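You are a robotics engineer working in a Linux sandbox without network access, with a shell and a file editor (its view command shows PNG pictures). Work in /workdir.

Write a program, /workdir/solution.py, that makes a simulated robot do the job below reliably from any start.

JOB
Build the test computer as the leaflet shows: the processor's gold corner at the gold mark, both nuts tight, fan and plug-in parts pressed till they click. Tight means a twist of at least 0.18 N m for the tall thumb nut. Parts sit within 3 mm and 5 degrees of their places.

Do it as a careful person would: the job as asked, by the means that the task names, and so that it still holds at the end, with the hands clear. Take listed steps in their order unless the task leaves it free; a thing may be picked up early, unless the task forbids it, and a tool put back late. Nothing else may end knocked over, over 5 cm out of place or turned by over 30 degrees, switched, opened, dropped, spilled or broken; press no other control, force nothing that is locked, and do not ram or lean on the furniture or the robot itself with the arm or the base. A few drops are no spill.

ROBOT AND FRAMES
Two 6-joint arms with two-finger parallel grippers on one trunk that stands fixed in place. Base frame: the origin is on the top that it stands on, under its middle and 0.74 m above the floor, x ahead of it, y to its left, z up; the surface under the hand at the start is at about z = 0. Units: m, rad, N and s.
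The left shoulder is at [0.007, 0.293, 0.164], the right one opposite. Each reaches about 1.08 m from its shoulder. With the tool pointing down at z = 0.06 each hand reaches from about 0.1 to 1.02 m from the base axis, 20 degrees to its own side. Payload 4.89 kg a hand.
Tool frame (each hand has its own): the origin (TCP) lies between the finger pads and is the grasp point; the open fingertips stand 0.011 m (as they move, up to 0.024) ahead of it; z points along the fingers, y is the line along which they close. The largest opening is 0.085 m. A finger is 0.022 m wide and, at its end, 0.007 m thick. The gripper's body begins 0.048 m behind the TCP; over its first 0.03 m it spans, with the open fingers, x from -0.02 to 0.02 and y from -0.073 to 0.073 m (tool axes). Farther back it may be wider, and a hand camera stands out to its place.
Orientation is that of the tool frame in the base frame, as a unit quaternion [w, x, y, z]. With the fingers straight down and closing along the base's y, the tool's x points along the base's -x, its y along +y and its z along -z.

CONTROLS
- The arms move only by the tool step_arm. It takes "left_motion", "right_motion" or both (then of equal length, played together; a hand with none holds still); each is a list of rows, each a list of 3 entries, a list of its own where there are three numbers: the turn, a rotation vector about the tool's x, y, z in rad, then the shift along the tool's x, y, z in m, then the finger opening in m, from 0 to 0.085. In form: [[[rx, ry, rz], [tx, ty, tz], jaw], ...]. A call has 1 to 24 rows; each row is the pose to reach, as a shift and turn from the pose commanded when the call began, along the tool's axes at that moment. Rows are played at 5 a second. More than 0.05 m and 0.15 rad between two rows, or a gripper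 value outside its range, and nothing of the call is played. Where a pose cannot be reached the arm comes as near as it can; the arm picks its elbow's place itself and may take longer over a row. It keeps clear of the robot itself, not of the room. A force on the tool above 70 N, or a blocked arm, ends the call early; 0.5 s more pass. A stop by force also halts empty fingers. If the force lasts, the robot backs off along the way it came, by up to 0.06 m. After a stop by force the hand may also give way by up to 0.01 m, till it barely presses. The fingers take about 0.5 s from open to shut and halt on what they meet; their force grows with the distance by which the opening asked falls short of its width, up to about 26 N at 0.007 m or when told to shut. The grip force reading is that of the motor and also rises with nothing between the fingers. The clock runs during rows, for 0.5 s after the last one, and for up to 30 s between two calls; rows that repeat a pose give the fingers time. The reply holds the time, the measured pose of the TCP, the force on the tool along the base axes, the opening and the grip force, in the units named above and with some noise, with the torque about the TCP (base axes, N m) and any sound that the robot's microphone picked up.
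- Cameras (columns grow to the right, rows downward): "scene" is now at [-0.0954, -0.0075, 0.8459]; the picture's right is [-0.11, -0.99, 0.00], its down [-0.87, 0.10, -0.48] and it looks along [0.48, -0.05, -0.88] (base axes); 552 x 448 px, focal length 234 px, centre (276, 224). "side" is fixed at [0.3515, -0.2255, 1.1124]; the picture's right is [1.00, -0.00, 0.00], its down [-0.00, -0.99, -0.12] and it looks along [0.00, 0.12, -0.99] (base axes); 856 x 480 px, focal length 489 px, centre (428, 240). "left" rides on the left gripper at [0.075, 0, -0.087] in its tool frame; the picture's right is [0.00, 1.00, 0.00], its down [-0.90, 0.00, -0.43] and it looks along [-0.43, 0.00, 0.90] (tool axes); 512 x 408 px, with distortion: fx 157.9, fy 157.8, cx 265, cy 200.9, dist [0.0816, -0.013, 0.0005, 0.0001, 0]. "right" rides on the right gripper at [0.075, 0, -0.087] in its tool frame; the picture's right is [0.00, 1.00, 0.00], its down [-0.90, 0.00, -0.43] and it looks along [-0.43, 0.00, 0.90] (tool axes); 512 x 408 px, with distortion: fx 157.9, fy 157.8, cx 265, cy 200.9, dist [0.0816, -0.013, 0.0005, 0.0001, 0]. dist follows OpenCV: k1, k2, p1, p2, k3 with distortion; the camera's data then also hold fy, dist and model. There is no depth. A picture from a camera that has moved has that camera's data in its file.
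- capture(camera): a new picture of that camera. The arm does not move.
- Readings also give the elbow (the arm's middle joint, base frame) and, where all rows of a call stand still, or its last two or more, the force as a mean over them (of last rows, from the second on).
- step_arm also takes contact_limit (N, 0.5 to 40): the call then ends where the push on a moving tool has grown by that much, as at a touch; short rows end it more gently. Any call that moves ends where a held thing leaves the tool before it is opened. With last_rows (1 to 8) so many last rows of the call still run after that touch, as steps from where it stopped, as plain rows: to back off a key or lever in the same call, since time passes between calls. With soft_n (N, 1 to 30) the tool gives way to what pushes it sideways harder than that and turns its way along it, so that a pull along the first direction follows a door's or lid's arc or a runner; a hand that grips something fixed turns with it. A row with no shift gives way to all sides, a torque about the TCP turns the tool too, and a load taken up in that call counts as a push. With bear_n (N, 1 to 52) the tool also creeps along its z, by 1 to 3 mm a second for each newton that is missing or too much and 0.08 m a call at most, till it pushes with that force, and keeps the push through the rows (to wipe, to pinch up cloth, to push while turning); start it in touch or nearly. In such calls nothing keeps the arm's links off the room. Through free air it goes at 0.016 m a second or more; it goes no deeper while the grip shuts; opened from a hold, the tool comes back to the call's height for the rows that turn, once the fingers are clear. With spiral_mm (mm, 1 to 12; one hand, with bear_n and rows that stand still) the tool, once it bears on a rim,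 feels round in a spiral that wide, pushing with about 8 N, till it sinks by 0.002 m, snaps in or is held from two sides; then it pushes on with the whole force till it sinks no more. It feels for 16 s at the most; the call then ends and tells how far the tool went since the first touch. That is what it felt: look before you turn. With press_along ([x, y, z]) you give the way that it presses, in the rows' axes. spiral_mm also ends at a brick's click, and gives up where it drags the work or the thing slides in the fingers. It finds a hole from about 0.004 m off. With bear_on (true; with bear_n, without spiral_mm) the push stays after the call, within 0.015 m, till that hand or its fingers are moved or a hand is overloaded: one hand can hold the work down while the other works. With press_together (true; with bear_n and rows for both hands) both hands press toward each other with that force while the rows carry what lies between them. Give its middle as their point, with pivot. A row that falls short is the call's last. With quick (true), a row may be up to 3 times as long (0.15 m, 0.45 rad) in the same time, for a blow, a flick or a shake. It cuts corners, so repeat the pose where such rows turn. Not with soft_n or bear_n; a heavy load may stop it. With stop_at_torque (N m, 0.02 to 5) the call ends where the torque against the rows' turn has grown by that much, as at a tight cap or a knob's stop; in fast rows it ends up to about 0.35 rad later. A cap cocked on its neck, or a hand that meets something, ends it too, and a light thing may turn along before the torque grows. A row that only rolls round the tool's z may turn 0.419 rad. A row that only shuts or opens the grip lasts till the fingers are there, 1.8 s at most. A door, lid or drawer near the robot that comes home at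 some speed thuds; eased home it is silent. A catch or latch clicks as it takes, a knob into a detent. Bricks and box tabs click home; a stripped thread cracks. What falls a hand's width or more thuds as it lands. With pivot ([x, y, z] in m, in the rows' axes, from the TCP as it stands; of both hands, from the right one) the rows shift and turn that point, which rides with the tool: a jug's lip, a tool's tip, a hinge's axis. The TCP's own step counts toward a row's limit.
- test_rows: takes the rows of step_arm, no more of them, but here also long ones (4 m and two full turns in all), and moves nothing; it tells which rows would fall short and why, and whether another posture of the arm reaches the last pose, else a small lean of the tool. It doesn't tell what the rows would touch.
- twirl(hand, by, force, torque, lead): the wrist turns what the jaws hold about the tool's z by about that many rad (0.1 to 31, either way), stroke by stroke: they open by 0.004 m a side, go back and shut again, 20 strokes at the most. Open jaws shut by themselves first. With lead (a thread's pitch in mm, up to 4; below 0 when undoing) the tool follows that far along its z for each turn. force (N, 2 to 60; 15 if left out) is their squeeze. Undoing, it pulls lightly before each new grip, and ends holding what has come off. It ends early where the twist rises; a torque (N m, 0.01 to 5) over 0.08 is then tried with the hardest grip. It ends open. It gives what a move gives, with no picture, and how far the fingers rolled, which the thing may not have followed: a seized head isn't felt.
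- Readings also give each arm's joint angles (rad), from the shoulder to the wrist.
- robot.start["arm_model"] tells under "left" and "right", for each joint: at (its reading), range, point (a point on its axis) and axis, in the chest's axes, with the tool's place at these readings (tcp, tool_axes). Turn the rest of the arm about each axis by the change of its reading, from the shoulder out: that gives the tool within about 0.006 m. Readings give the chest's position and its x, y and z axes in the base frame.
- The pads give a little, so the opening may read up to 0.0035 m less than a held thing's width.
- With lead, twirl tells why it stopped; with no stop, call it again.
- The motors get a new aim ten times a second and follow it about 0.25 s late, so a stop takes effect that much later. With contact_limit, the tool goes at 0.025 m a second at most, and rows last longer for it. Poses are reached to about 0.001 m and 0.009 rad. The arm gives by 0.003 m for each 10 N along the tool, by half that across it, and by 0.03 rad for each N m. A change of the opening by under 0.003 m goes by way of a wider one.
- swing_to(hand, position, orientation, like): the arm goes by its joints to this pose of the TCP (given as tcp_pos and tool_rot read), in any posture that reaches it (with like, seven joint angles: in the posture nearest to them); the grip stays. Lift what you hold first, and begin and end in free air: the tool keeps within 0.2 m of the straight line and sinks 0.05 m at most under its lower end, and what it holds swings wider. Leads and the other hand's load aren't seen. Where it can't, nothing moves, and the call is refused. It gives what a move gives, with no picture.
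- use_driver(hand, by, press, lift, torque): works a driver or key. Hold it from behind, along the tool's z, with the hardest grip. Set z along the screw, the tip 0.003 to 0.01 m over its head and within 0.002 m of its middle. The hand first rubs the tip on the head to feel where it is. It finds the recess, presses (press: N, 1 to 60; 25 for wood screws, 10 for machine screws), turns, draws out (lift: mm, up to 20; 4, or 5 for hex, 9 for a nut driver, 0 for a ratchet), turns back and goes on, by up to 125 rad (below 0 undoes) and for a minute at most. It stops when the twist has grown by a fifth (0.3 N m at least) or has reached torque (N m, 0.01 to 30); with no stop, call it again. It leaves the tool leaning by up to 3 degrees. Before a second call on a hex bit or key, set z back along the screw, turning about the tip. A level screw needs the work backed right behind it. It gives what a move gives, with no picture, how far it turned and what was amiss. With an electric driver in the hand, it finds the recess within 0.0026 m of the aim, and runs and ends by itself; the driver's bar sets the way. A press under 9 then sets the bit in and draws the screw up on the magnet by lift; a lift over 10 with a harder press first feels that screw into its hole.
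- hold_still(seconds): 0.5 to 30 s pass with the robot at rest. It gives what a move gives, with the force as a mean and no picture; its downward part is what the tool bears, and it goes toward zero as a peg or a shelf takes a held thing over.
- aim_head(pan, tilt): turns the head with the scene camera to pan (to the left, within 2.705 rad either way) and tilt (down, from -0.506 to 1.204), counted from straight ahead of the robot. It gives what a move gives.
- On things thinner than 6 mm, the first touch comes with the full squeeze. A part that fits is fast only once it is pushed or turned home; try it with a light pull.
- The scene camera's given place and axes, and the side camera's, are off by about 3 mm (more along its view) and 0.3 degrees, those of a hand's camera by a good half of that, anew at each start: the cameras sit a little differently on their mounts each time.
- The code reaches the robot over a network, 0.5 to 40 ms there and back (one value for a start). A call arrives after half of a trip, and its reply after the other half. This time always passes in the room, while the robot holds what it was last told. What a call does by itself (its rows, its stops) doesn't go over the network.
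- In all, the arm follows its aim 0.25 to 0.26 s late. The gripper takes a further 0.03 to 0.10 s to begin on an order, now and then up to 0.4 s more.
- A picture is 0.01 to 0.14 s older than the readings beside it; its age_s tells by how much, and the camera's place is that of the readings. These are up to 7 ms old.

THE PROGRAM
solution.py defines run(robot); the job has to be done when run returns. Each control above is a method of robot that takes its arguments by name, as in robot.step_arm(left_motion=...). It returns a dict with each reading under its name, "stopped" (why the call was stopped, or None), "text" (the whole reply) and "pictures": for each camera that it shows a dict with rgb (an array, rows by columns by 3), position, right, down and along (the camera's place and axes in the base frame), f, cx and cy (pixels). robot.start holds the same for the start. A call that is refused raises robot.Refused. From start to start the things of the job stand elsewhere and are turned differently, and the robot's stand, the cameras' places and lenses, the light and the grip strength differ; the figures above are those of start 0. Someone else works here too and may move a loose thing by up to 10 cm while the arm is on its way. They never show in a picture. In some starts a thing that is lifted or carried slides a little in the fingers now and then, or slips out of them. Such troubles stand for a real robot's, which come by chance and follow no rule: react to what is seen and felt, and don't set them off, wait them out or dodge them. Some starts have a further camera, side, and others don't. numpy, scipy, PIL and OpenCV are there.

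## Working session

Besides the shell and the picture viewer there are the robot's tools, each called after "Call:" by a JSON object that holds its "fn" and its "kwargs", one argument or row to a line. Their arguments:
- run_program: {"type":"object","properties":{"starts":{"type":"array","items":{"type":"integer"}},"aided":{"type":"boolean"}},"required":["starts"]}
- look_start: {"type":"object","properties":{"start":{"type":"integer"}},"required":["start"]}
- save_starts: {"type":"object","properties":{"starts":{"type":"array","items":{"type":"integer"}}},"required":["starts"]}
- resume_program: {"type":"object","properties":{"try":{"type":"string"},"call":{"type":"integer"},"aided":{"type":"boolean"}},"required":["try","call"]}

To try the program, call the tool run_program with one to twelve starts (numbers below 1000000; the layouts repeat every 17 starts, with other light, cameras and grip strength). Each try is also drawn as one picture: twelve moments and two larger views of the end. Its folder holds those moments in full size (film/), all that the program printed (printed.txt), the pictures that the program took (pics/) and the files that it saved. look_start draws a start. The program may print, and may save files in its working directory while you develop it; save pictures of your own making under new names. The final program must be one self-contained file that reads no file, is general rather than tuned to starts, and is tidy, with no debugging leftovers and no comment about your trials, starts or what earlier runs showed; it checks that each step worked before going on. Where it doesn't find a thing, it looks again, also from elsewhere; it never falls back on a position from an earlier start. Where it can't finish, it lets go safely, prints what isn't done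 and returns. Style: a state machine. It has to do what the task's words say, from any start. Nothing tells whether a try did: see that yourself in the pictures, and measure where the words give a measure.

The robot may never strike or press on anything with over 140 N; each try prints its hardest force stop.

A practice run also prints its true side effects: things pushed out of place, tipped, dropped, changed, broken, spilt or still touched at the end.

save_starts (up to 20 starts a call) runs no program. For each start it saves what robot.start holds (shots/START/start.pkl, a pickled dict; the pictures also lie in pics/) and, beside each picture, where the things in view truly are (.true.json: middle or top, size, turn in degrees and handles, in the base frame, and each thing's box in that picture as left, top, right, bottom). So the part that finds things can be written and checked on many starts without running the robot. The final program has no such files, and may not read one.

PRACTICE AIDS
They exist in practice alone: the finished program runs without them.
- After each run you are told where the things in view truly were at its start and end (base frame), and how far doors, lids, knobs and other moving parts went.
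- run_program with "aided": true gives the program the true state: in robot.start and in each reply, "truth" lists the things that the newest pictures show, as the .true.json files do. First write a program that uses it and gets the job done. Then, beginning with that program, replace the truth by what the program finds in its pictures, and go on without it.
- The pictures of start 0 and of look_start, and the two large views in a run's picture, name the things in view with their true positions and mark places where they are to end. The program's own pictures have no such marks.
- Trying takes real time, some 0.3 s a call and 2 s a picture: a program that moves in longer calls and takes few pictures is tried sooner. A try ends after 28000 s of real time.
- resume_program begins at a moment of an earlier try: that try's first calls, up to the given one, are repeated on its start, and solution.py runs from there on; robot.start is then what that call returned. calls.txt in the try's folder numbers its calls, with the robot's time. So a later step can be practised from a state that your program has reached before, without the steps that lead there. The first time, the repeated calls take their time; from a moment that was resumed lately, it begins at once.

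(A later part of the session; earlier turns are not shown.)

```bash
cd /workdir; cat src/d_models.py src/e_parts.py
```

```text
# ----------------------------------------------------------------------------
# The kit. Fixed things are given in the frame of the mainboard: its middle on the table, with the base's axes.
# ----------------------------------------------------------------------------

CORNERS = list(itertools.product((-1, 1), repeat=2))
MEMORY_ROWS = (-58, -78, -98, -118)
STUDS = ((35, 75), (35, -19))


def around(middle, size):
    return middle - size / 2, middle + size / 2


def socket(shape, x, y, outer, mouth, top, colour):
    shape.box(around(x, outer[0]), around(y, outer[1]), (20, top), colour)
    shape.outline(around(x, mouth[0]), around(y, mouth[1]), top)


def mainboard_shape():
    shape = Shape(step=3.0, face_step=10.0).box((-85, 85), (-125, 125), (18, 20), GREEN, weight=0.3)
    for row, colour in zip(MEMORY_ROWS, (RED, BLUE, RED, BLUE)):
        socket(shape, 2, row, (132, 8.15), (128.6, 3.8), 27, colour)
        for end in (-67.8, 71.8):
            shape.box(around(end, 4.4), around(row, 5.9), (20, 33.7))
    socket(shape, -30, 45, (9, 48), (4.5, 43), 30, DARK)
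    socket(shape, -71, 35, (25, 92), (21.4, 88.4), 29, None)
    socket(shape, 26.7, 115.8, (77.4, 19.4), (72, 14.1), 46, DARK)
    shape.box(around(-61, 14), around(-33, 16), (20, 29))
    for y in (-29, -37):
        shape.outline(around(-61, 4.7), around(y, 4.7), 29)
    shape.box(around(35, 36.6), around(28, 36.6), (20, 26), GREY)
    for i, j in CORNERS:
        shape.box(sorted((35 + 19.5 * i, 35 + 23.25 * i)), sorted((28 + 11.75 * j, 28 + 23.25 * j)), (20, 33.7), weight=0.5)
        shape.box(sorted((35 + 11.75 * i, 35 + 23.25 * i)), sorted((28 + 19.5 * j, 28 + 23.25 * j)), (20, 33.7), weight=0.5)
    for x, y in STUDS:
        shape.cylinder(x, y, 5.5, (20, 39)).cylinder(x, y, 2.9, (39, 55.5))
    shape.box(around(-18, 22), around(-28, 22), (20, 21.6), DARK)
    shape.box(around(-55, 14), around(105, 14), (20, 21.6), DARK)
    return shape


def kit_shape():
    """The kitting board with its holders."""
    shape = Shape(step=4.0, face_step=20.0).box(around(45, 300), around(0, 760), (0, 8), GREY, weight=0.5)
    shape.box((-90, 90), (-130, 130), (8, 18), weight=0)
    for i, j in CORNERS:
        shape.box(sorted((91 * i, 97 * i)), sorted((105 * j, 137 * j)), (8, 22), weight=0)
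        shape.box(sorted((65 * i, 97 * i)), sorted((131 * j, 137 * j)), (8, 22), weight=0)
    holders = [(10, 225, 39.5, 39.5, 17.6), (10, 340, 31.6, 31.6, 17.5), (-65, 330, 15.7, 23.6, 19), (120, 325, 84, 26.6, 28),
               (105, -215, 17, 96.5, 30), (140, -320, 24, 59, 12.3)] + [(-15, -190 - 40 * k, 145.5, 18, 22) for k in range(4)]
    for x, y, length, width, top in holders:
        shape.box(around(x, length), around(y, width), (8, top))
    for y in (190, 260):
        shape.box(around(-65, 26), around(y, 26), (8, 18), weight=0)
    for y in (190, 250):
        shape.cylinder(85, y, 2.8, (8, 26.6))
    return shape


LEAN = turn(Y, 27)


def leaflet_shape():
    """The leaflet, which leans back on a strut; the origin is the middle of its foot."""
    shape = Shape(step=6.0, face_step=25.0).box((0, 2), around(0, 420), (0, 297), GREY)
    return shape


BENCH = (block((-378, 462), (-600, 600), (-50, 0)) + block((464, 600), (-900, 1500), (0, 1500))
         + block((-900, 600), (-750, -615), (0, 1500)) + block((-200, 462), (640, 1500), (0, 280)))
MAST = (rod((0, 0, 0), (0, 0, 60), 55) + block((-90, 78), (-28, 28), (60, 105)) + beam((-70, 0, 100), (-95, 0, 800), 25, 25))


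GOLD_CORNER = np.array([(-13, 13, 4.8), (-13, 10, 4.8), (-10, 13, 4.8)])


def processor_shape():
    shape = Shape(1.5, 1.5).box(around(0, 37.8), around(0, 37.8), (0, 1.6), GREEN)
    return shape.box(around(0, 30.8), around(0, 30.8), (1.6, 4.8), GREY)


def copper_shape():
    return Shape().box(around(0, 37.4), around(0, 37.4), (0, 8), COPPER)


def cooler_shape():
    shape = Shape(2.0, 5.0).box(around(0, 50), around(0, 50), (0, 30.2), METAL, weight=0.7).hatch((-22, 22), (-22, 22), 30.2)
    for side in (-1, 1):
        shape.box(around(0, 21.7), sorted((25 * side, 56.8 * side)), (0, 5), METAL)
        shape.ring(0, 47 * side, 5, 3.8, weight=3).ring(0, 47 * side, 0, 3.8, -1, weight=3)
    for i, j in CORNERS:
        shape.cylinder(20 * i, 20 * j, 1.5, (30, 37.3), weight=1.5)
    return shape


def nut_shape():
    shape = Shape(1.5, 1.5).cylinder(0, 0, 12.4, (27.6, 38), GREY).cylinder(0, 0, 5.8, (0, 27.6), GREY)
    return shape.ring(0, 0, 38, 3.5, weight=2).paint((-2, 2), (-2, 2), (37, 39), DARK, 8)


def fan_shape():
    shape = Shape().box(around(0, 49.8), around(0, 49.8), (0, 15), DARK).ring(0, 0, 15, 23, weight=0.3)
    return shape.ring(0, 0, 15, 8.05).paint((-6, 6), (-6, 6), (14.9, 16), GREY, 3)


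def memory_shape(colour):
    shape = Shape(3.0, 4.0).box(around(0, 126), around(0, 5.8), (5.5, 33.2), colour)
    shape.box(around(0, 133.4), around(0, 1.3), (5, 32), weight=0.5)
    return shape.box(around(0, 126), around(0, 1.3), (0, 5), GOLD, weight=0.5)


def card_shape():
    shape = Shape().box(around(0, 1.6), around(0, 80), (8, 53), GREEN).box(around(0, 1.6), around(0, 40), (0, 8), GOLD)
    return shape.box((-2.4, 2.4), (-18.5, 6.5), (31.8, 51.9), DARK).box((-13, -0.8), (20, 40), (34, 50), GREY)


def buzzer_shape():
    shape = Shape(1.2, 2.0).cylinder(0, 0, 8.2, (7.6, 22.4), DARK)
    return shape.cylinder(0, 3.9, 0.9, (0, 7.6)).cylinder(0, -3.9, 0.9, (0, 7.6))


def battery_shape():
    return Shape(2.5, 4.0).box(around(0, 17.2), around(0, 83.7), (0.8, 20), CYAN)


def disk_shape():
    return Shape(3.0, 6.0).box(around(0, 69), around(0, 11.8), (0.5, 99.3), GREY)


# ----------------------------------------------------------------------------
# The parts, and the ways to hold them
# ----------------------------------------------------------------------------

def flat_holds(xs, ys, zs, across="xy"):
    """Places to pinch a box; the jaws close along each hold's y."""
    whole = block(xs, ys, zs)
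    ways = {"x": turn(Z, 90), "y": SAME, "z": turn(X, 90)}
    return total(Boxes(whole.poses @ ways[axis], abs(whole.halves @ ways[axis][:3, :3])) for axis in across)


def round_holds(radius, zs):
    return total(block((-1, 1), (-radius, radius), zs).at(turn(Z, angle)) for angle in range(0, 180, 15))


class Grip:
    """The tool's pose in the part's frame, the width and middle of what it pinches, and a cost for weak or lopsided holds."""

    def __init__(self, pose, width, core, cost):
        self.pose, self.width, self.core, self.cost = pose, width, core, cost


def grips_on(pose, half, middle):
    section = np.array([(x, 0, z) for x in spread(-half[0], half[0], 1) for z in spread(-half[2], half[2], 1)])
    width = round(2 * half[1], 1)
    for square, slant in itertools.product((0, 90, 180, 270), (0, -20, 20, 45)):
        facing = pose @ turn(Y, square + slant)
        points = carry(turn(Y, -square - slant), section)
        side = points[:, 0].max()
        offsets = list(np.linspace(10 - side, side - 10, 1 + 2 * min(3, int((side - 10) / 5)))) if side > 15 else [0]
        for offset in offsets + ([-side - 5, side + 5] if 4 < side < 15 else []):
            strip = points[abs(points[:, 0] - offset) < 11]
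            entry = strip[:, 2].min() - 0.5
            for depth in (2.5, 4, 6, 8.5, 12, 17, 24):
                touched = strip[strip[:, 2] < entry + depth]
                breadth, _, bite = np.ptp(touched, axis=0) + 1
                if depth < bite + 4.5:
                    lever = carry(inverse(facing), middle) - touched.mean(0)
                    cost = (0.12 * abs(slant) + 0.12 * abs(lever[0]) + 0.04 * abs(lever[2]) + 20 / depth + 4 / bite
                            + 15 / np.hypot(breadth, bite) + 0.15 * (depth - bite))
                    tool = facing @ shift(offset, 0, entry + depth - tip_depth(width))
                    yield from (Grip(tool @ turn(Z, flip), width, pose[:3, 3], cost) for flip in (0, 180))


def corner_grips(width, depth, cost):
    """Slanted grips on a square plate with only the corners of the fingers, which reach down to the given depth."""
    tool = shift(0, 0, depth) @ DOWN @ turn(Y, 45) @ shift(11, 0, -tip_depth(width))
    return [Grip(turn(Z, yaw) @ tool, width, np.array([0, 0, depth + 2.3]), cost) for yaw in (0, 90, 180, 270)]


LAID, CLICKED, SCREWED = range(3)


class Design:
    """A kind of part.

    holds: where it may be pinched; turns: under how many turns about its upright it is the same;
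    rests: how it may lie, the likeliest first; lead: how far above its seat it begins to fit in;
    fastening: what keeps it there; rolls: whether it is round about its upright; special: further grips.
    """

    def __init__(self, shape, holds, turns, rests, lead, fastening, rolls=False, special=()):
        self.shape, self.holds, self.rests, self.lead = shape, holds, rests, lead
        self.fastening, self.rolls, self.special = fastening, rolls, list(special)
        self.entered = 1.8 if fastening == LAID else 7 if fastening == SCREWED else 0.75 * min(lead, 7)
        self.turns = [turn(Z, 360 * k / turns) for k in range(turns)]
        self.middle, self.size = shape.middle, shape.size
        self.foot = np.array([(i, j, 0) for i, j in CORNERS]) * 0.35 * self.size

    def grips(self):
        every = [grip for pose, half in zip(self.holds.poses, self.holds.halves) for grip in grips_on(pose, half, self.middle)]
        return sorted(every + self.special, key=lambda grip: grip.cost)


UPRIGHT, UPTURNED = SAME, turn(Y, 180)
ON_EDGE_OR_FLAT = [UPRIGHT, turn(X, 90), turn(X, -90)]
MEMORY_HOLDS = flat_holds(around(0, 126), around(0, 5.8), (7, 33.2), "y") + flat_holds(around(0, 126), around(0, 4), (0, 33.2), "z")
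CARD_HOLDS = flat_holds(around(0, 1.6), around(0, 80), (8, 53), "x") + total(flat_holds(around(0, 1.6), ys, (8, 53), "z")
                                                                              for ys in ((25, 40), (-40, -25)))
PROCESSOR_HOLDS = flat_holds(around(0, 37.8), around(0, 37.8), (0, 1.6)) + flat_holds(around(0, 30.8), around(0, 30.8), (1.6, 4.8))

PROCESSOR = Design(processor_shape(), PROCESSOR_HOLDS, 1, [UPRIGHT, UPTURNED], 9, LAID,
                   special=corner_grips(37.8, -2, 1) + corner_grips(30.8, 2.1, 5))
COPPER_BLOCK = Design(copper_shape(), flat_holds(around(0, 37.4), around(0, 37.4), (5.5, 8)), 4, [UPRIGHT], 4, LAID)
COOLER = Design(cooler_shape(), flat_holds(around(0, 50), around(0, 50), (0, 30)), 2, [UPRIGHT], 17, LAID)
NUT = Design(nut_shape(), round_holds(12.7, (28, 38)), 12, [UPRIGHT, turn(X, 77), UPTURNED], 11, SCREWED, rolls=True)
FAN = Design(fan_shape(), flat_holds(around(0, 50), around(0, 50), (0, 15)), 4, [UPRIGHT, UPTURNED], 7, CLICKED)
RED_MEMORY = Design(memory_shape(RED), MEMORY_HOLDS, 1, ON_EDGE_OR_FLAT, 13, CLICKED)
BLUE_MEMORY = Design(memory_shape(BLUE), MEMORY_HOLDS, 1, ON_EDGE_OR_FLAT, 13, CLICKED)
CARD = Design(card_shape(), CARD_HOLDS, 1, [turn(X, 9) @ turn(Y, -90), turn(Y, 90)], 9, CLICKED)
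BUZZER = Design(buzzer_shape(), round_holds(8.3, (8, 22.4)), 2, [turn(Y, 90), UPTURNED], 8, CLICKED, rolls=True)
BATTERY = Design(battery_shape(), flat_holds(around(0, 18), around(0, 85), (0, 21), "xz"), 2, [UPRIGHT, turn(Y, 90)], 9, CLICKED)
DISK = Design(disk_shape(), flat_holds(around(0, 70), around(0, 12), (0, 100), "yx"), 1, ON_EDGE_OR_FLAT, 26, CLICKED)


class Part:
    """One part: its seat on the mainboard, its holder if it comes in one, and where it is now (None: not known)."""

    def __init__(self, name, design, seat, holder=None):
        self.name, self.design, self.seat = name, design, shift(*seat)
        self.holder = holder and shift(*holder)
        self.pose = None
        self.fitted = False
        self.decoys = []  # places where something only looked like it

    @property
    def boxes(self):
        return self.design.shape.boxes.at(self.pose)

    @property
    def middle(self):
        return carry(self.pose, self.design.middle)

    @property
    def top(self):
        return self.boxes.bounds()[1][:, 2].max()


def parts_list():
    """The parts in the leaflet's order."""
    memory = zip((RED_MEMORY, BLUE_MEMORY) * 2, MEMORY_ROWS, (-230, -190, -270, -310))
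    return [Part("processor", PROCESSOR, (35, 28, 26), (-65, 190, 18)),
            Part("copper block", COPPER_BLOCK, (35, 28, 31), (-65, 260, 18)),
            Part("cooler", COOLER, (35, 28, 39)),
            *(Part(f"nut {k + 1}", NUT, (x, y, 44)) for k, (x, y) in enumerate(STUDS)),
            Part("fan", FAN, (35, 28, 69)),
            *(Part(f"memory module {k + 1}", design, (2, row, 21), (-15, y, 8)) for k, (design, row, y) in enumerate(memory)),
            Part("network card", CARD, (-30, 45, 22)),
            Part("buzzer", BUZZER, (-61, -33, 21)),
            Part("battery", BATTERY, (-71, 35, 20)),
            Part("disk drive", DISK, (26.7, 115.8, 20), (120, 325, 8))]
```

```bash
cd /workdir; cat src/g_hand.py src/i_cell.py
```

```text
# ----------------------------------------------------------------------------
# The robot
# ----------------------------------------------------------------------------

UNSTICKING = np.array([0.25, 0.25, 0.25, 0.6, 0.6, 0.6])  # degrees by which each joint surely moves
SIGNS = np.array(list(itertools.product((-1, 1), repeat=6)))


class Arm:
    """The kinematics of one arm."""

    def __init__(self, model, chest):
        self.moving = [k for k, axis in enumerate(model["axis"]) if any(axis)]
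        self.rest = np.array(model["at"])[self.moving]
        self.limits = np.array(model["range"])[self.moving]
        self.points = carry(chest, 1000 * np.array(model["point"])[self.moving])
        self.axes = unit(np.array(model["axis"])[self.moving] @ chest[:3, :3].T)
        tool_axes = Rotation.from_matrix(np.array(model["tool_axes"]).T).as_matrix()
        self.tool = chest @ frame(tool_axes, 1000 * np.array(model["tcp"]))

        foot, shoulder, elbow, wrist, middle, flange = self.points
        across, along = unit(shoulder - foot), self.tool[:3, 2]
        hinge = flange - 100 * along
        # Foot, shoulder, upper arm, elbow, forearm and three wrist housings, each with the last joint that moves it.
        links = [(0, foot - 164 * Z, foot + 70 * Z, 62, across), (0, foot, shoulder + 65 * across, 58, Z),
                 (1, shoulder, elbow + 131 * across, 48, across), (2, elbow - 35 * across, elbow + 195 * across, 55, elbow - wrist),
                 (2, elbow, wrist, 40, across), (3, wrist - 55 * across, middle, 40, self.axes[4]),
                 (3, middle + 0.55 * (middle - hinge), hinge, 40, across), (4, hinge - 55 * along, flange, 40, self.axes[4])]
        self.link_joints = [link[0] for link in links]
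        self.link_boxes = total(beam(start, end, half, half, y_hint=hint) for _, start, end, half, hint in links)

    def motions(self, joints):
        """How the part of the arm beyond each joint has moved from the rest pose."""
        poses = [SAME]
        for angle, point, axis in zip(joints - self.rest, self.points, self.axes):
            rot = cv2.Rodrigues(angle * axis)[0]
            poses.append(poses[-1] @ frame(rot, point - rot @ point))
        return np.array(poses[1:])

    def forward(self, joints):
        return self.motions(joints)[-1] @ self.tool

    def links(self, joints):
        return self.link_boxes.at(self.motions(joints)[self.link_joints])

    def allows(self, joints):
        inside = (joints > self.limits[:, 0] + 0.08).all() and (joints < self.limits[:, 1] - 0.08).all()
        return inside and joints[2] > 0.4 and 0.4 < joints[4] < np.pi - 0.4

    def solve(self, goal, joints=None):
        """The joints for a pose, near the given ones or in the elbow-up posture; None if it is out of easy reach."""
        afresh = joints is None
        if afresh:
            x, y, _ = goal[:3, 3] - 240 * goal[:3, 2] - self.points[0]
            if np.hypot(x, y) < 150:
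                return None
            joints = np.array([self.axes[0, 2] * np.arctan2(y, x) - np.arcsin(134 / np.hypot(x, y)), 0.2, 1.9, 2.1, 1.57, 0])
            joints[5] = (self.axes[5] @ self.tool[:3, 2]) * np.radians(untwist(inverse(self.forward(joints)) @ goal)[5])
        for _ in range(30):
            motions = self.motions(joints)
            tool = motions[-1] @ self.tool
            error = np.r_[(goal[:3, 3] - tool[:3, 3]) / 300, cv2.Rodrigues(goal[:3, :3] @ tool[:3, :3].T)[0].ravel()]
            if norm(error) < 1e-3:
                if afresh:
                    joints[5] = (joints[5] + np.pi) % (2 * np.pi) - np.pi
                return joints if self.allows(joints) else None
            axes = np.einsum("nij,nj->ni", motions[:, :3, :3], self.axes)
            points = np.einsum("nij,nj->ni", motions[:, :3, :3], self.points) + motions[:, :3, 3]
            slopes = np.c_[np.cross(axes, tool[:3, 3] - points) / 300, axes].T
            step = np.linalg.solve(slopes.T @ slopes + 1e-4 * np.eye(len(joints)), slopes.T @ error)
            joints = joints + step * min(1, 0.5 / abs(step).max())
        return None

    def swing(self, start, end, step=46.0):
        """Rows, as joints, that turn all joints evenly from start to end."""
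        probes = [self.forward(start + (end - start) * share) for share in np.linspace(0, 1, 7)]
        distance, angle = np.max([apart(one, two) for one, two in zip(probes, probes[1:])], 0)
        count = int(np.ceil(6 * max(distance / step, angle / 8.2, 0.1)))
        return [start + (end - start) * k / count for k in range(1, count + 1)]

    def line(self, start, goal):
        """The joints along a straight line from a posture to a pose, or None."""
        path, tool = [start], self.forward(start)
        for pose in straight(tool, goal, 35) if apart(tool, goal)[0] > 8 else []:
            path.append(self.solve(pose, path[-1]))
            if path[-1] is None:
                return None
        return path


class Hand:
    """One arm with its gripper and camera."""

    def __init__(self, rig, side, start):
        self.rig, self.side = rig, side
        self.sign = 1 if side == "left" else -1
        chest = frame(np.array(start["chest axes"]).T, 1000 * np.array(start["chest position"]))
        self.arm = Arm(start["arm_model"][side], chest)
        self.read(start)
        self.aim, self.jaw = self.tool, min(self.opening, WIDE)
        self.mount = MOUNT
        self.white = None     # how the kitting board's grey looks to its camera
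        self.camera_biases = []
        self.part = None      # what it holds,
        self.carried = None   # that part's pose in the tool's frame,
        self.grip = None      # and the grip that it took
        self.home = shift(300, 360 * self.sign, 280) @ DOWN
        self.home_joints = self.arm.solve(self.home)
        self.home_body = self.arm.links(self.home_joints) + hand_boxes(WIDE).at(self.home)

    def read(self, reply):
        w, x, y, z = reply[self.side + "_tool_rot"]
        self.tool = frame(Rotation.from_quat([x, y, z, w]).as_matrix(), 1000 * np.array(reply[self.side + "_tcp_pos"]))
        self.opening = 1000 * reply[self.side + "_opening"]
        self.force = np.array(reply.get(self.side + "_mean force", reply[self.side + "_force"]))
        self.torque = np.array(reply[self.side + "_torque"])
        self.joints = np.array(reply[self.side + "_joint angles"])[self.arm.moving]

    @property
    def other(self):
        return self.rig.right if self is self.rig.left else self.rig.left

    @property
    def holding(self):
        return self.part is not None and self.opening > 0.5 * self.grip.width

    @property
    def load(self):
        """The pose of the part that it holds."""
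        return self.tool @ self.carried

    def gripper(self, opening=None):
        """The gripper and its load, in the tool's frame."""
        boxes = hand_boxes(round(min(WIDE, self.opening if opening is None else opening), 1))
        return boxes + self.part.design.shape.boxes.at(self.carried) if self.part else boxes

    def body(self):
        return self.arm.links(self.joints) + self.gripper().at(self.tool)

    def rows(self, poses):
        steps = [untwist(inverse(self.aim) @ pose) for pose in poses]
        return [[np.radians(step[3:]).tolist(), (step[:3] / 1000).tolist(), self.jaw / 1000] for step in steps]

    def play(self, poses, **options):
        """Pass through the poses, one a row. Returns why the arm stopped, or None."""
        for first in range(0, len(poses), 24):
            some = poses[first:first + 24]
            reply = self.rig.call("step_arm", **{self.side + "_motion": self.rows(some)}, **options)
            self.aim = some[-1]
            if reply["stopped"]:
                self.aim = self.tool
                return reply["stopped"]
        return None

    def move(self, goal, step=45.0, wait=0, **options):
        """Go straight to a pose."""
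        return self.play(straight(self.aim, goal, step) + [goal] * wait, **options)

    def settle(self, goal, points, tolerance):
        """Bring the tool's points to where a pose has them, as seen from above.

        The joints stick and can't make very small steps, so each try begins with a step aside.
        """
        self.move(goal, 8, wait=1)
        errors, here = [], self.arm.forward(self.joints)
        steps = [difference(self.arm.forward(self.joints + np.radians(signs * UNSTICKING)), here) for signs in SIGNS]
        steps = sorted((step for step in steps if 0 < step[2] < 6), key=lambda step: norm(step[:2]))[:6]
        for attempt, step in enumerate(2 * steps):
            if norm((carry(self.tool, points) - carry(goal, points))[:, :2]).max() < tolerance * (1 + attempt / 10):
                break
            errors.append(difference(self.aim, self.tool))
            aim = nudged(goal, np.sum(errors, 0) / (len(errors) + 2))
            self.play([nudged(aim, step)] * 2 + [aim] * 2)

    def lift(self, height, step=10.0, **options):
        return self.move(raised(self.aim, height), step, **options)

    def advance(self, distance, step=10.0, **options):
        return self.move(self.aim @ shift(0, 0, distance), step, **options)

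    def roll(self, angle, **options):
        """Turn about the tool's z by so many radians."""
        count = int(np.ceil(abs(angle) / 0.41))
        return self.play([self.aim @ turn(Z, np.degrees(angle * k / count)) for k in range(1, count + 1)], **options)

    def bear(self, force, rows=3, **options):
        """Press straight down with a force. Returns the reply."""
        reply = self.rig.call("step_arm", **{self.side + "_motion": self.rows([self.aim] * rows)},
                              bear_n=force, press_along=(-self.aim[2, :3]).tolist(), **options)
        self.aim = self.tool
        return reply

    def set_jaw(self, opening):
        self.jaw = float(np.clip(opening, 0, WIDE))
        self.play([self.aim] * 2)

    def take(self, part, grip, pose):
        """Note that the fingers have shut on a part at a pose; they draw it to their middle."""
        slip = untwist(inverse(self.tool) @ pose @ grip.pose) * (1, 0, 1, 0, 1, 0)
        self.part, self.grip, self.carried = part, grip, twist(slip) @ inverse(grip.pose)

    def present_grip(self):
        return Grip(inverse(self.carried), self.grip.width, self.grip.core, 0)

    def let_go(self, opening, distance=45):
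        self.set_jaw(opening)
        self.part = None
        self.advance(-distance)

    def look(self):
        picture = self.rig.robot.capture(camera=self.side)["pictures"][self.side]
        # The picture's own pose is the steadier reading, but has a constant offset from the tool's.
        stated = picture_pose(picture) @ inverse(MOUNT)
        self.camera_biases.append(difference(self.tool, stated))
        tool = nudged(stated, np.median(self.camera_biases, 0))
        return View(picture, self, tool, self.other.arm.links(self.other.joints) + self.arm.links(self.joints)[:4])


def picture_pose(picture):
    axes = np.column_stack([picture["right"], picture["down"], picture["along"]])
    return frame(Rotation.from_matrix(axes).as_matrix(), 1000 * np.asarray(picture["position"]))


def straight(start, goal, step=45.0):
    """Rows along the straight line from start to goal."""
    six = difference(goal, start)
    count = int(max(1, np.ceil(norm(six[:3]) / step - 1e-6), np.ceil(norm(six[3:]) / 8.2)))
    return [nudged(start, six * k / count) for k in range(1, count + 1)]


class Rig:
    """The robot with its two hands."""

    def __init__(self, robot):
        self.robot = robot
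        self.left, self.right = self.hands = [Hand(self, side, robot.start) for side in ("left", "right")]
        self.heard = []

    def call(self, control, **arguments):
        reply = getattr(self.robot, control)(**arguments)
        for hand in self.hands:
            hand.read(reply)
        if reply.get("heard"):
            self.heard.append(str(reply["heard"]))
        return reply

    def has_heard(self, sound):
        return any(sound in sounds for sounds in self.heard)


# ----------------------------------------------------------------------------
# Moving and looking
# ----------------------------------------------------------------------------

FLAT = np.array([1, 1, 0.01, 0.01, 0.01, 0.3])


class Cell:
    """The robot at its bench: it goes about safely and keeps its knowledge of the bench up to date."""

    def __init__(self, robot):
        self.rig, self.bench = Rig(robot), Bench()
        self.hands = self.rig.hands

    def follow(self, hand, rows, opening=None):
        if opening is not None:
            hand.jaw = opening
        if hand.play(rows) or max(apart(hand.tool, rows[-1])) > 7:
            hand.aim = hand.tool
            raise Trouble(f"the {hand.side} hand was stopped on its way")

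    def go(self, hand, goal, opening=None):
        rows = route(hand, goal, self.bench.things(), opening)
        if rows is None:
            raise Trouble(f"no free way for the {hand.side} hand")
        self.follow(hand, rows, opening)

    def park(self, hand):
        if max(apart(hand.aim, hand.home)) > 5:
            self.go(hand, hand.home)

    def look_from(self, hand, poses):
        self.park(hand.other)
        views = []
        for pose in poses:
            rows = route(hand, pose, self.bench.things(), WIDE)
            if rows:
                self.follow(hand, rows, WIDE)
                views.append(hand.look())
        return views

    def free(self, hand, pose):
        joints = hand.arm.solve(pose)
        return joints is not None and clearance(hand, joints, hand.gripper(WIDE), self.bench.things() + hand.other.home_body) > 15

    def nearer_hands(self, point):
        return sorted(self.hands, key=lambda hand: -hand.sign * point[1])

    # The bench as a whole

    def find_mainboard(self):
        """Find the mainboard and the leaflet from high up. Returns the views."""
        poses = [shift(x, y, 0) @ turn(Z, yaw) for x in range(150, 500, 8) for y in range(-240, 241, 8) for yaw in range(-24, 25, 6)]
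        for x, y, z in ((300, 190, 300), (380, 190, 340), (300, 300, 380)):
            for hand in sorted(self.hands, key=lambda hand: -abs(hand.aim[1, 3])):
                above = raised(hand.aim, max(0, z - hand.aim[2, 3]))
                self.follow(hand, straight(hand.aim, above) + straight(above, shift(x, y * hand.sign, z) @ DOWN))
            views = [hand.look() for hand in self.hands]
            for view in views:
                view.hand.white = view.grey()
            merit, board = best_of(MAINBOARD, poses, views)
            if merit > 0.5:
                self.bench.kit = self.bench.board = fit(MAINBOARD, board, views, 5 * FLAT, (5, 3, 2, 1.5))[0]
                self.find_leaflet(views)
                return views
        raise Trouble("the mainboard is not to be seen")

    def find_leaflet(self, views):
        poses = [self.bench.kit @ shift(x, y, 0) @ turn(Z, yaw) @ LEAN
                 for x in range(170, 350, 6) for y in range(-180, 181, 6) for yaw in range(-12, 13, 3)]
        _, pose = best_of(LEAFLET, poses, views)
        self.bench.leaflet = fit(LEAFLET, pose, views, 5 * FLAT, (5, 3, 2), pivot=pose @ inverse(LEAN))[0] @ inverse(LEAN)

    def overview_poses(self, hand, ahead=(110, -50)):
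        """A zigzag over the hand's half of the bench, from the middle outward."""
        poses = []
        for k, y in enumerate(range(50, 500, 100)):
            options = (overhead(carry(self.bench.kit, (ahead[(k + (hand.sign < 0)) % 2] + extra, y * hand.sign, 170)), yaw * hand.sign)
                       for yaw in (-90, 0) for extra in (0, 40, 80, -40, 120))
            poses += itertools.islice((pose for pose in options if self.free(hand, pose)), 1)
        return poses

    def board_poses(self, hand):
        """Views of the mainboard from three sides."""
        return [overhead(carry(self.bench.board, (x, y * hand.sign, 105)), yaw * hand.sign, 15)
                for x, y, yaw in ((0, -45, 80), (-20, 0, 0), (0, 45, -90))]

    def calibrate(self, close_views, other_views):
        """Find at once where the mainboard lies and how the cameras sit on the hands. Returns how well that agrees."""
        own = [fit(MAINBOARD, self.bench.board, [view], (3, 3, 3, 0.3, 0.3, 0.7), (6, 4, 2, 1.5))[0] for view in close_views]
        board = nudged(self.bench.board, np.mean([difference(pose, self.bench.board) for pose in own], 0) * (1, 1, 0, 0, 0, 1))

        def mount_at(numbers, hand):
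            return hand.mount @ twist(numbers[6:12] if hand.sign > 0 else numbers[12:])

        def local_pose(numbers, view, _):
            return inverse(view.tool @ mount_at(numbers, view.hand)) @ board @ twist(numbers[:6])

        sightings = [(view, MAINBOARD) for view in close_views + other_views]
        slack = np.r_[0.8 * FLAT, [2, 2, 2.5, 0.2, 0.2, 0.2] * 2]
        numbers, agreement = max((adjust(sightings, local_pose, slack, (6, 4, 3, 2, 1.5)) for _ in range(2)), key=lambda pair: pair[1])
        self.bench.kit = self.bench.board = board @ twist(numbers[:6])
        for hand in self.hands:
            hand.mount = mount_at(numbers, hand)
        return agreement

    def guesses(self, part, views, places, wariness):
        """Where the part may lie, the likeliest first."""
        feet = total(rod(hand.arm.points[0] * (1, 1, 0), hand.arm.points[0], 85) for hand in self.hands)
        others = total(other.boxes for other in self.bench.parts if other is not part and other.pose is not None)
        found, taken = [], list(part.decoys)
        for merit, pose in search(part.design, views, self.bench.things(part) + feet, places, wariness):
            middle = carry(pose, part.design.middle)
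            if merit > 0.3 and others.distances(middle[None]).min(initial=9) > 3 and all(norm(middle - one) > 12 for one in taken):
                found.append(pose)
                taken.append(middle)
        return found

    def take_stock(self, views, thorough):
        """Find all parts that are still to be fitted: in their holders, or lying about."""
        bench = self.bench
        waiting = sorted((part for part in bench.parts if not part.fitted), key=lambda part: -part.design.size.prod())
        for part in waiting:
            part.pose = None if part.holder is None else bench.kit @ part.holder
            if thorough and part.pose is not None and likeness(part.design.shape, part.pose[None], views, 1.2)[0] < 0.3:
                part.pose = None
        for part in waiting:
            if part.pose is None:
                places = carry(bench.kit, grid_of((0, 0), 290, 550))
                if not thorough:
                    covered = MAINBOARD.boxes[:1].at(bench.board) + total(one.boxes for one in waiting if one.pose is not None
                                                                           and one.holder is None)
                    places = places[Floor(covered).under(places[:, 0], places[:, 1]) == 0]
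                part.pose = next(iter(self.guesses(part, views, places, 0.05 if thorough else 0.25)), None)

    def look_over_bench(self, ahead):
        return [view for hand in self.hands for view in self.look_from(hand, self.overview_poses(hand, ahead))]

    def look_round(self, point):
        """Views of what lies within a hand's breadth of a point."""
        hand = self.nearer_hands(point)[0]
        poses = []
        for x, y in ((-55, -55), (55, -55), (55, 55), (-55, 55)):
            options = (overhead((point[0] + share * x, point[1] + share * y, height), yaw * hand.sign)
                       for share in (1, 0.3) for height in (130, 180) for yaw in (0, -90, 90, 180))
            poses += itertools.islice((pose for pose in options if self.free(hand, pose)), 1)
        return self.look_from(hand, poses)

    # One part

    def close_views(self, part):
        for hand in self.nearer_hands(part.middle):
            poses = viewpoints(hand, self.bench, part.middle, part.top)
            if poses:
                return self.look_from(hand, poses)
        return []

    def measure(self, part, pose, views):
        """The likeness and the exact pose of a part that lies about at the given pose."""
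        shape = part.design.shape
        screens = self.bench.things(part).near(carry(pose, shape.middle), 120)
        pose, _ = fit(shape, pose, views, (2, 2, 2, 4, 4, 4), (3, 2, 1.5, 1.2), screens)
        return likeness(shape, pose[None], views)[0], pose

    def recognise(self, part, views):
        """Measure a part in close views of the place where it is thought to be. Tells whether it is there."""
        shape = part.design.shape
        rivals = [part.pose, climb(shape, [part.pose[None]], views, (2, 2, 2, 4, 4, 4))[0][1]]
        if part.holder is None or max(apart(part.pose, self.bench.kit @ part.holder)) > 6:
            rivals += self.guesses(part, views, grid_of(part.middle, 20, 20), 0.03)[:2]
        merit, pose = max((self.measure(part, pose, views) for pose in rivals), key=lambda pair: pair[0])
        if part.design is PROCESSOR:
            pose = max((pose @ turn(Z, angle) for angle in (0, 90, 180, 270)), key=lambda pose: goldness(carry(pose, GOLD_CORNER), views))
        if merit > 0.6:
            part.pose = pose
        return merit > 0.6

    def measure_neighbours(self, part, views):
        for other in self.bench.parts:
            if other is not part and other.pose is not None and other.holder is None and not other.fitted:
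                if norm(other.middle - part.middle) < 70 + max(other.design.size) / 2:
                    merit, pose = self.measure(other, climb(other.design.shape, [other.pose[None]], views, (3, 3, 3, 6, 6, 6))[0][1], views)
                    if merit > 0.7:
                        other.pose = pose

    def measure_load(self, hand, views):
        """Find how the part sits in the fingers; the first view is the hand's own. Tells whether it is there."""
        design, tool = hand.part.design, views[0].tool
        pivot = tool @ shift(0, 0, tip_depth(hand.opening) - 4)
        spin = np.r_[0, 0, 0, 15 * design.rolls * abs(hand.carried[:3, 2])]
        known = tool @ hand.carried
        slid = climb(design.shape, [known[None]], views, (4, 0.2, 4, 0.5, 8, 0.5) + spin,
                     pivot=carry(inverse(known), pivot[:3, 3]), axes=tool[:3, :3])[0][1]
        screens = self.bench.things().near(pivot[:3, 3], 200)
        pose, agreement = max((fit(design.shape, pose, views, (1.5, 0.4, 1.5, 1, 3, 1) + spin, (4, 2, 1.5, 1.2), screens, pivot)
                               for pose in (known, slid)), key=lambda pair: pair[1])
        hand.carried = inverse(tool) @ pose
        return agreement > 0.3

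    def measure_board(self, views):
        """The mainboard has a little play on the kitting board."""
        screens = total(part.boxes for part in self.bench.parts if part.pose is not None)
        screens += total(hand.part.design.shape.boxes.at(hand.load) for hand in self.hands if hand.part)
        board, agreement = fit(MAINBOARD, self.bench.board, views, FLAT, (2.5, 1.5, 1.2), screens)
        if agreement > 0.5:
            self.bench.move_board(board)

    def watch(self, hand, drop):
        """Bring a hand to where it sees what the other one holds. Tells whether there is such a place."""
        if hand.jaw > 0:
            hand.set_jaw(0)
        for pose in itertools.islice(watchpoints(hand, self.bench, drop), 12):
            rows = route(hand, pose, self.bench.things(), inventive=False)
            if rows:
                self.follow(hand, rows)
                return True
        return False
```

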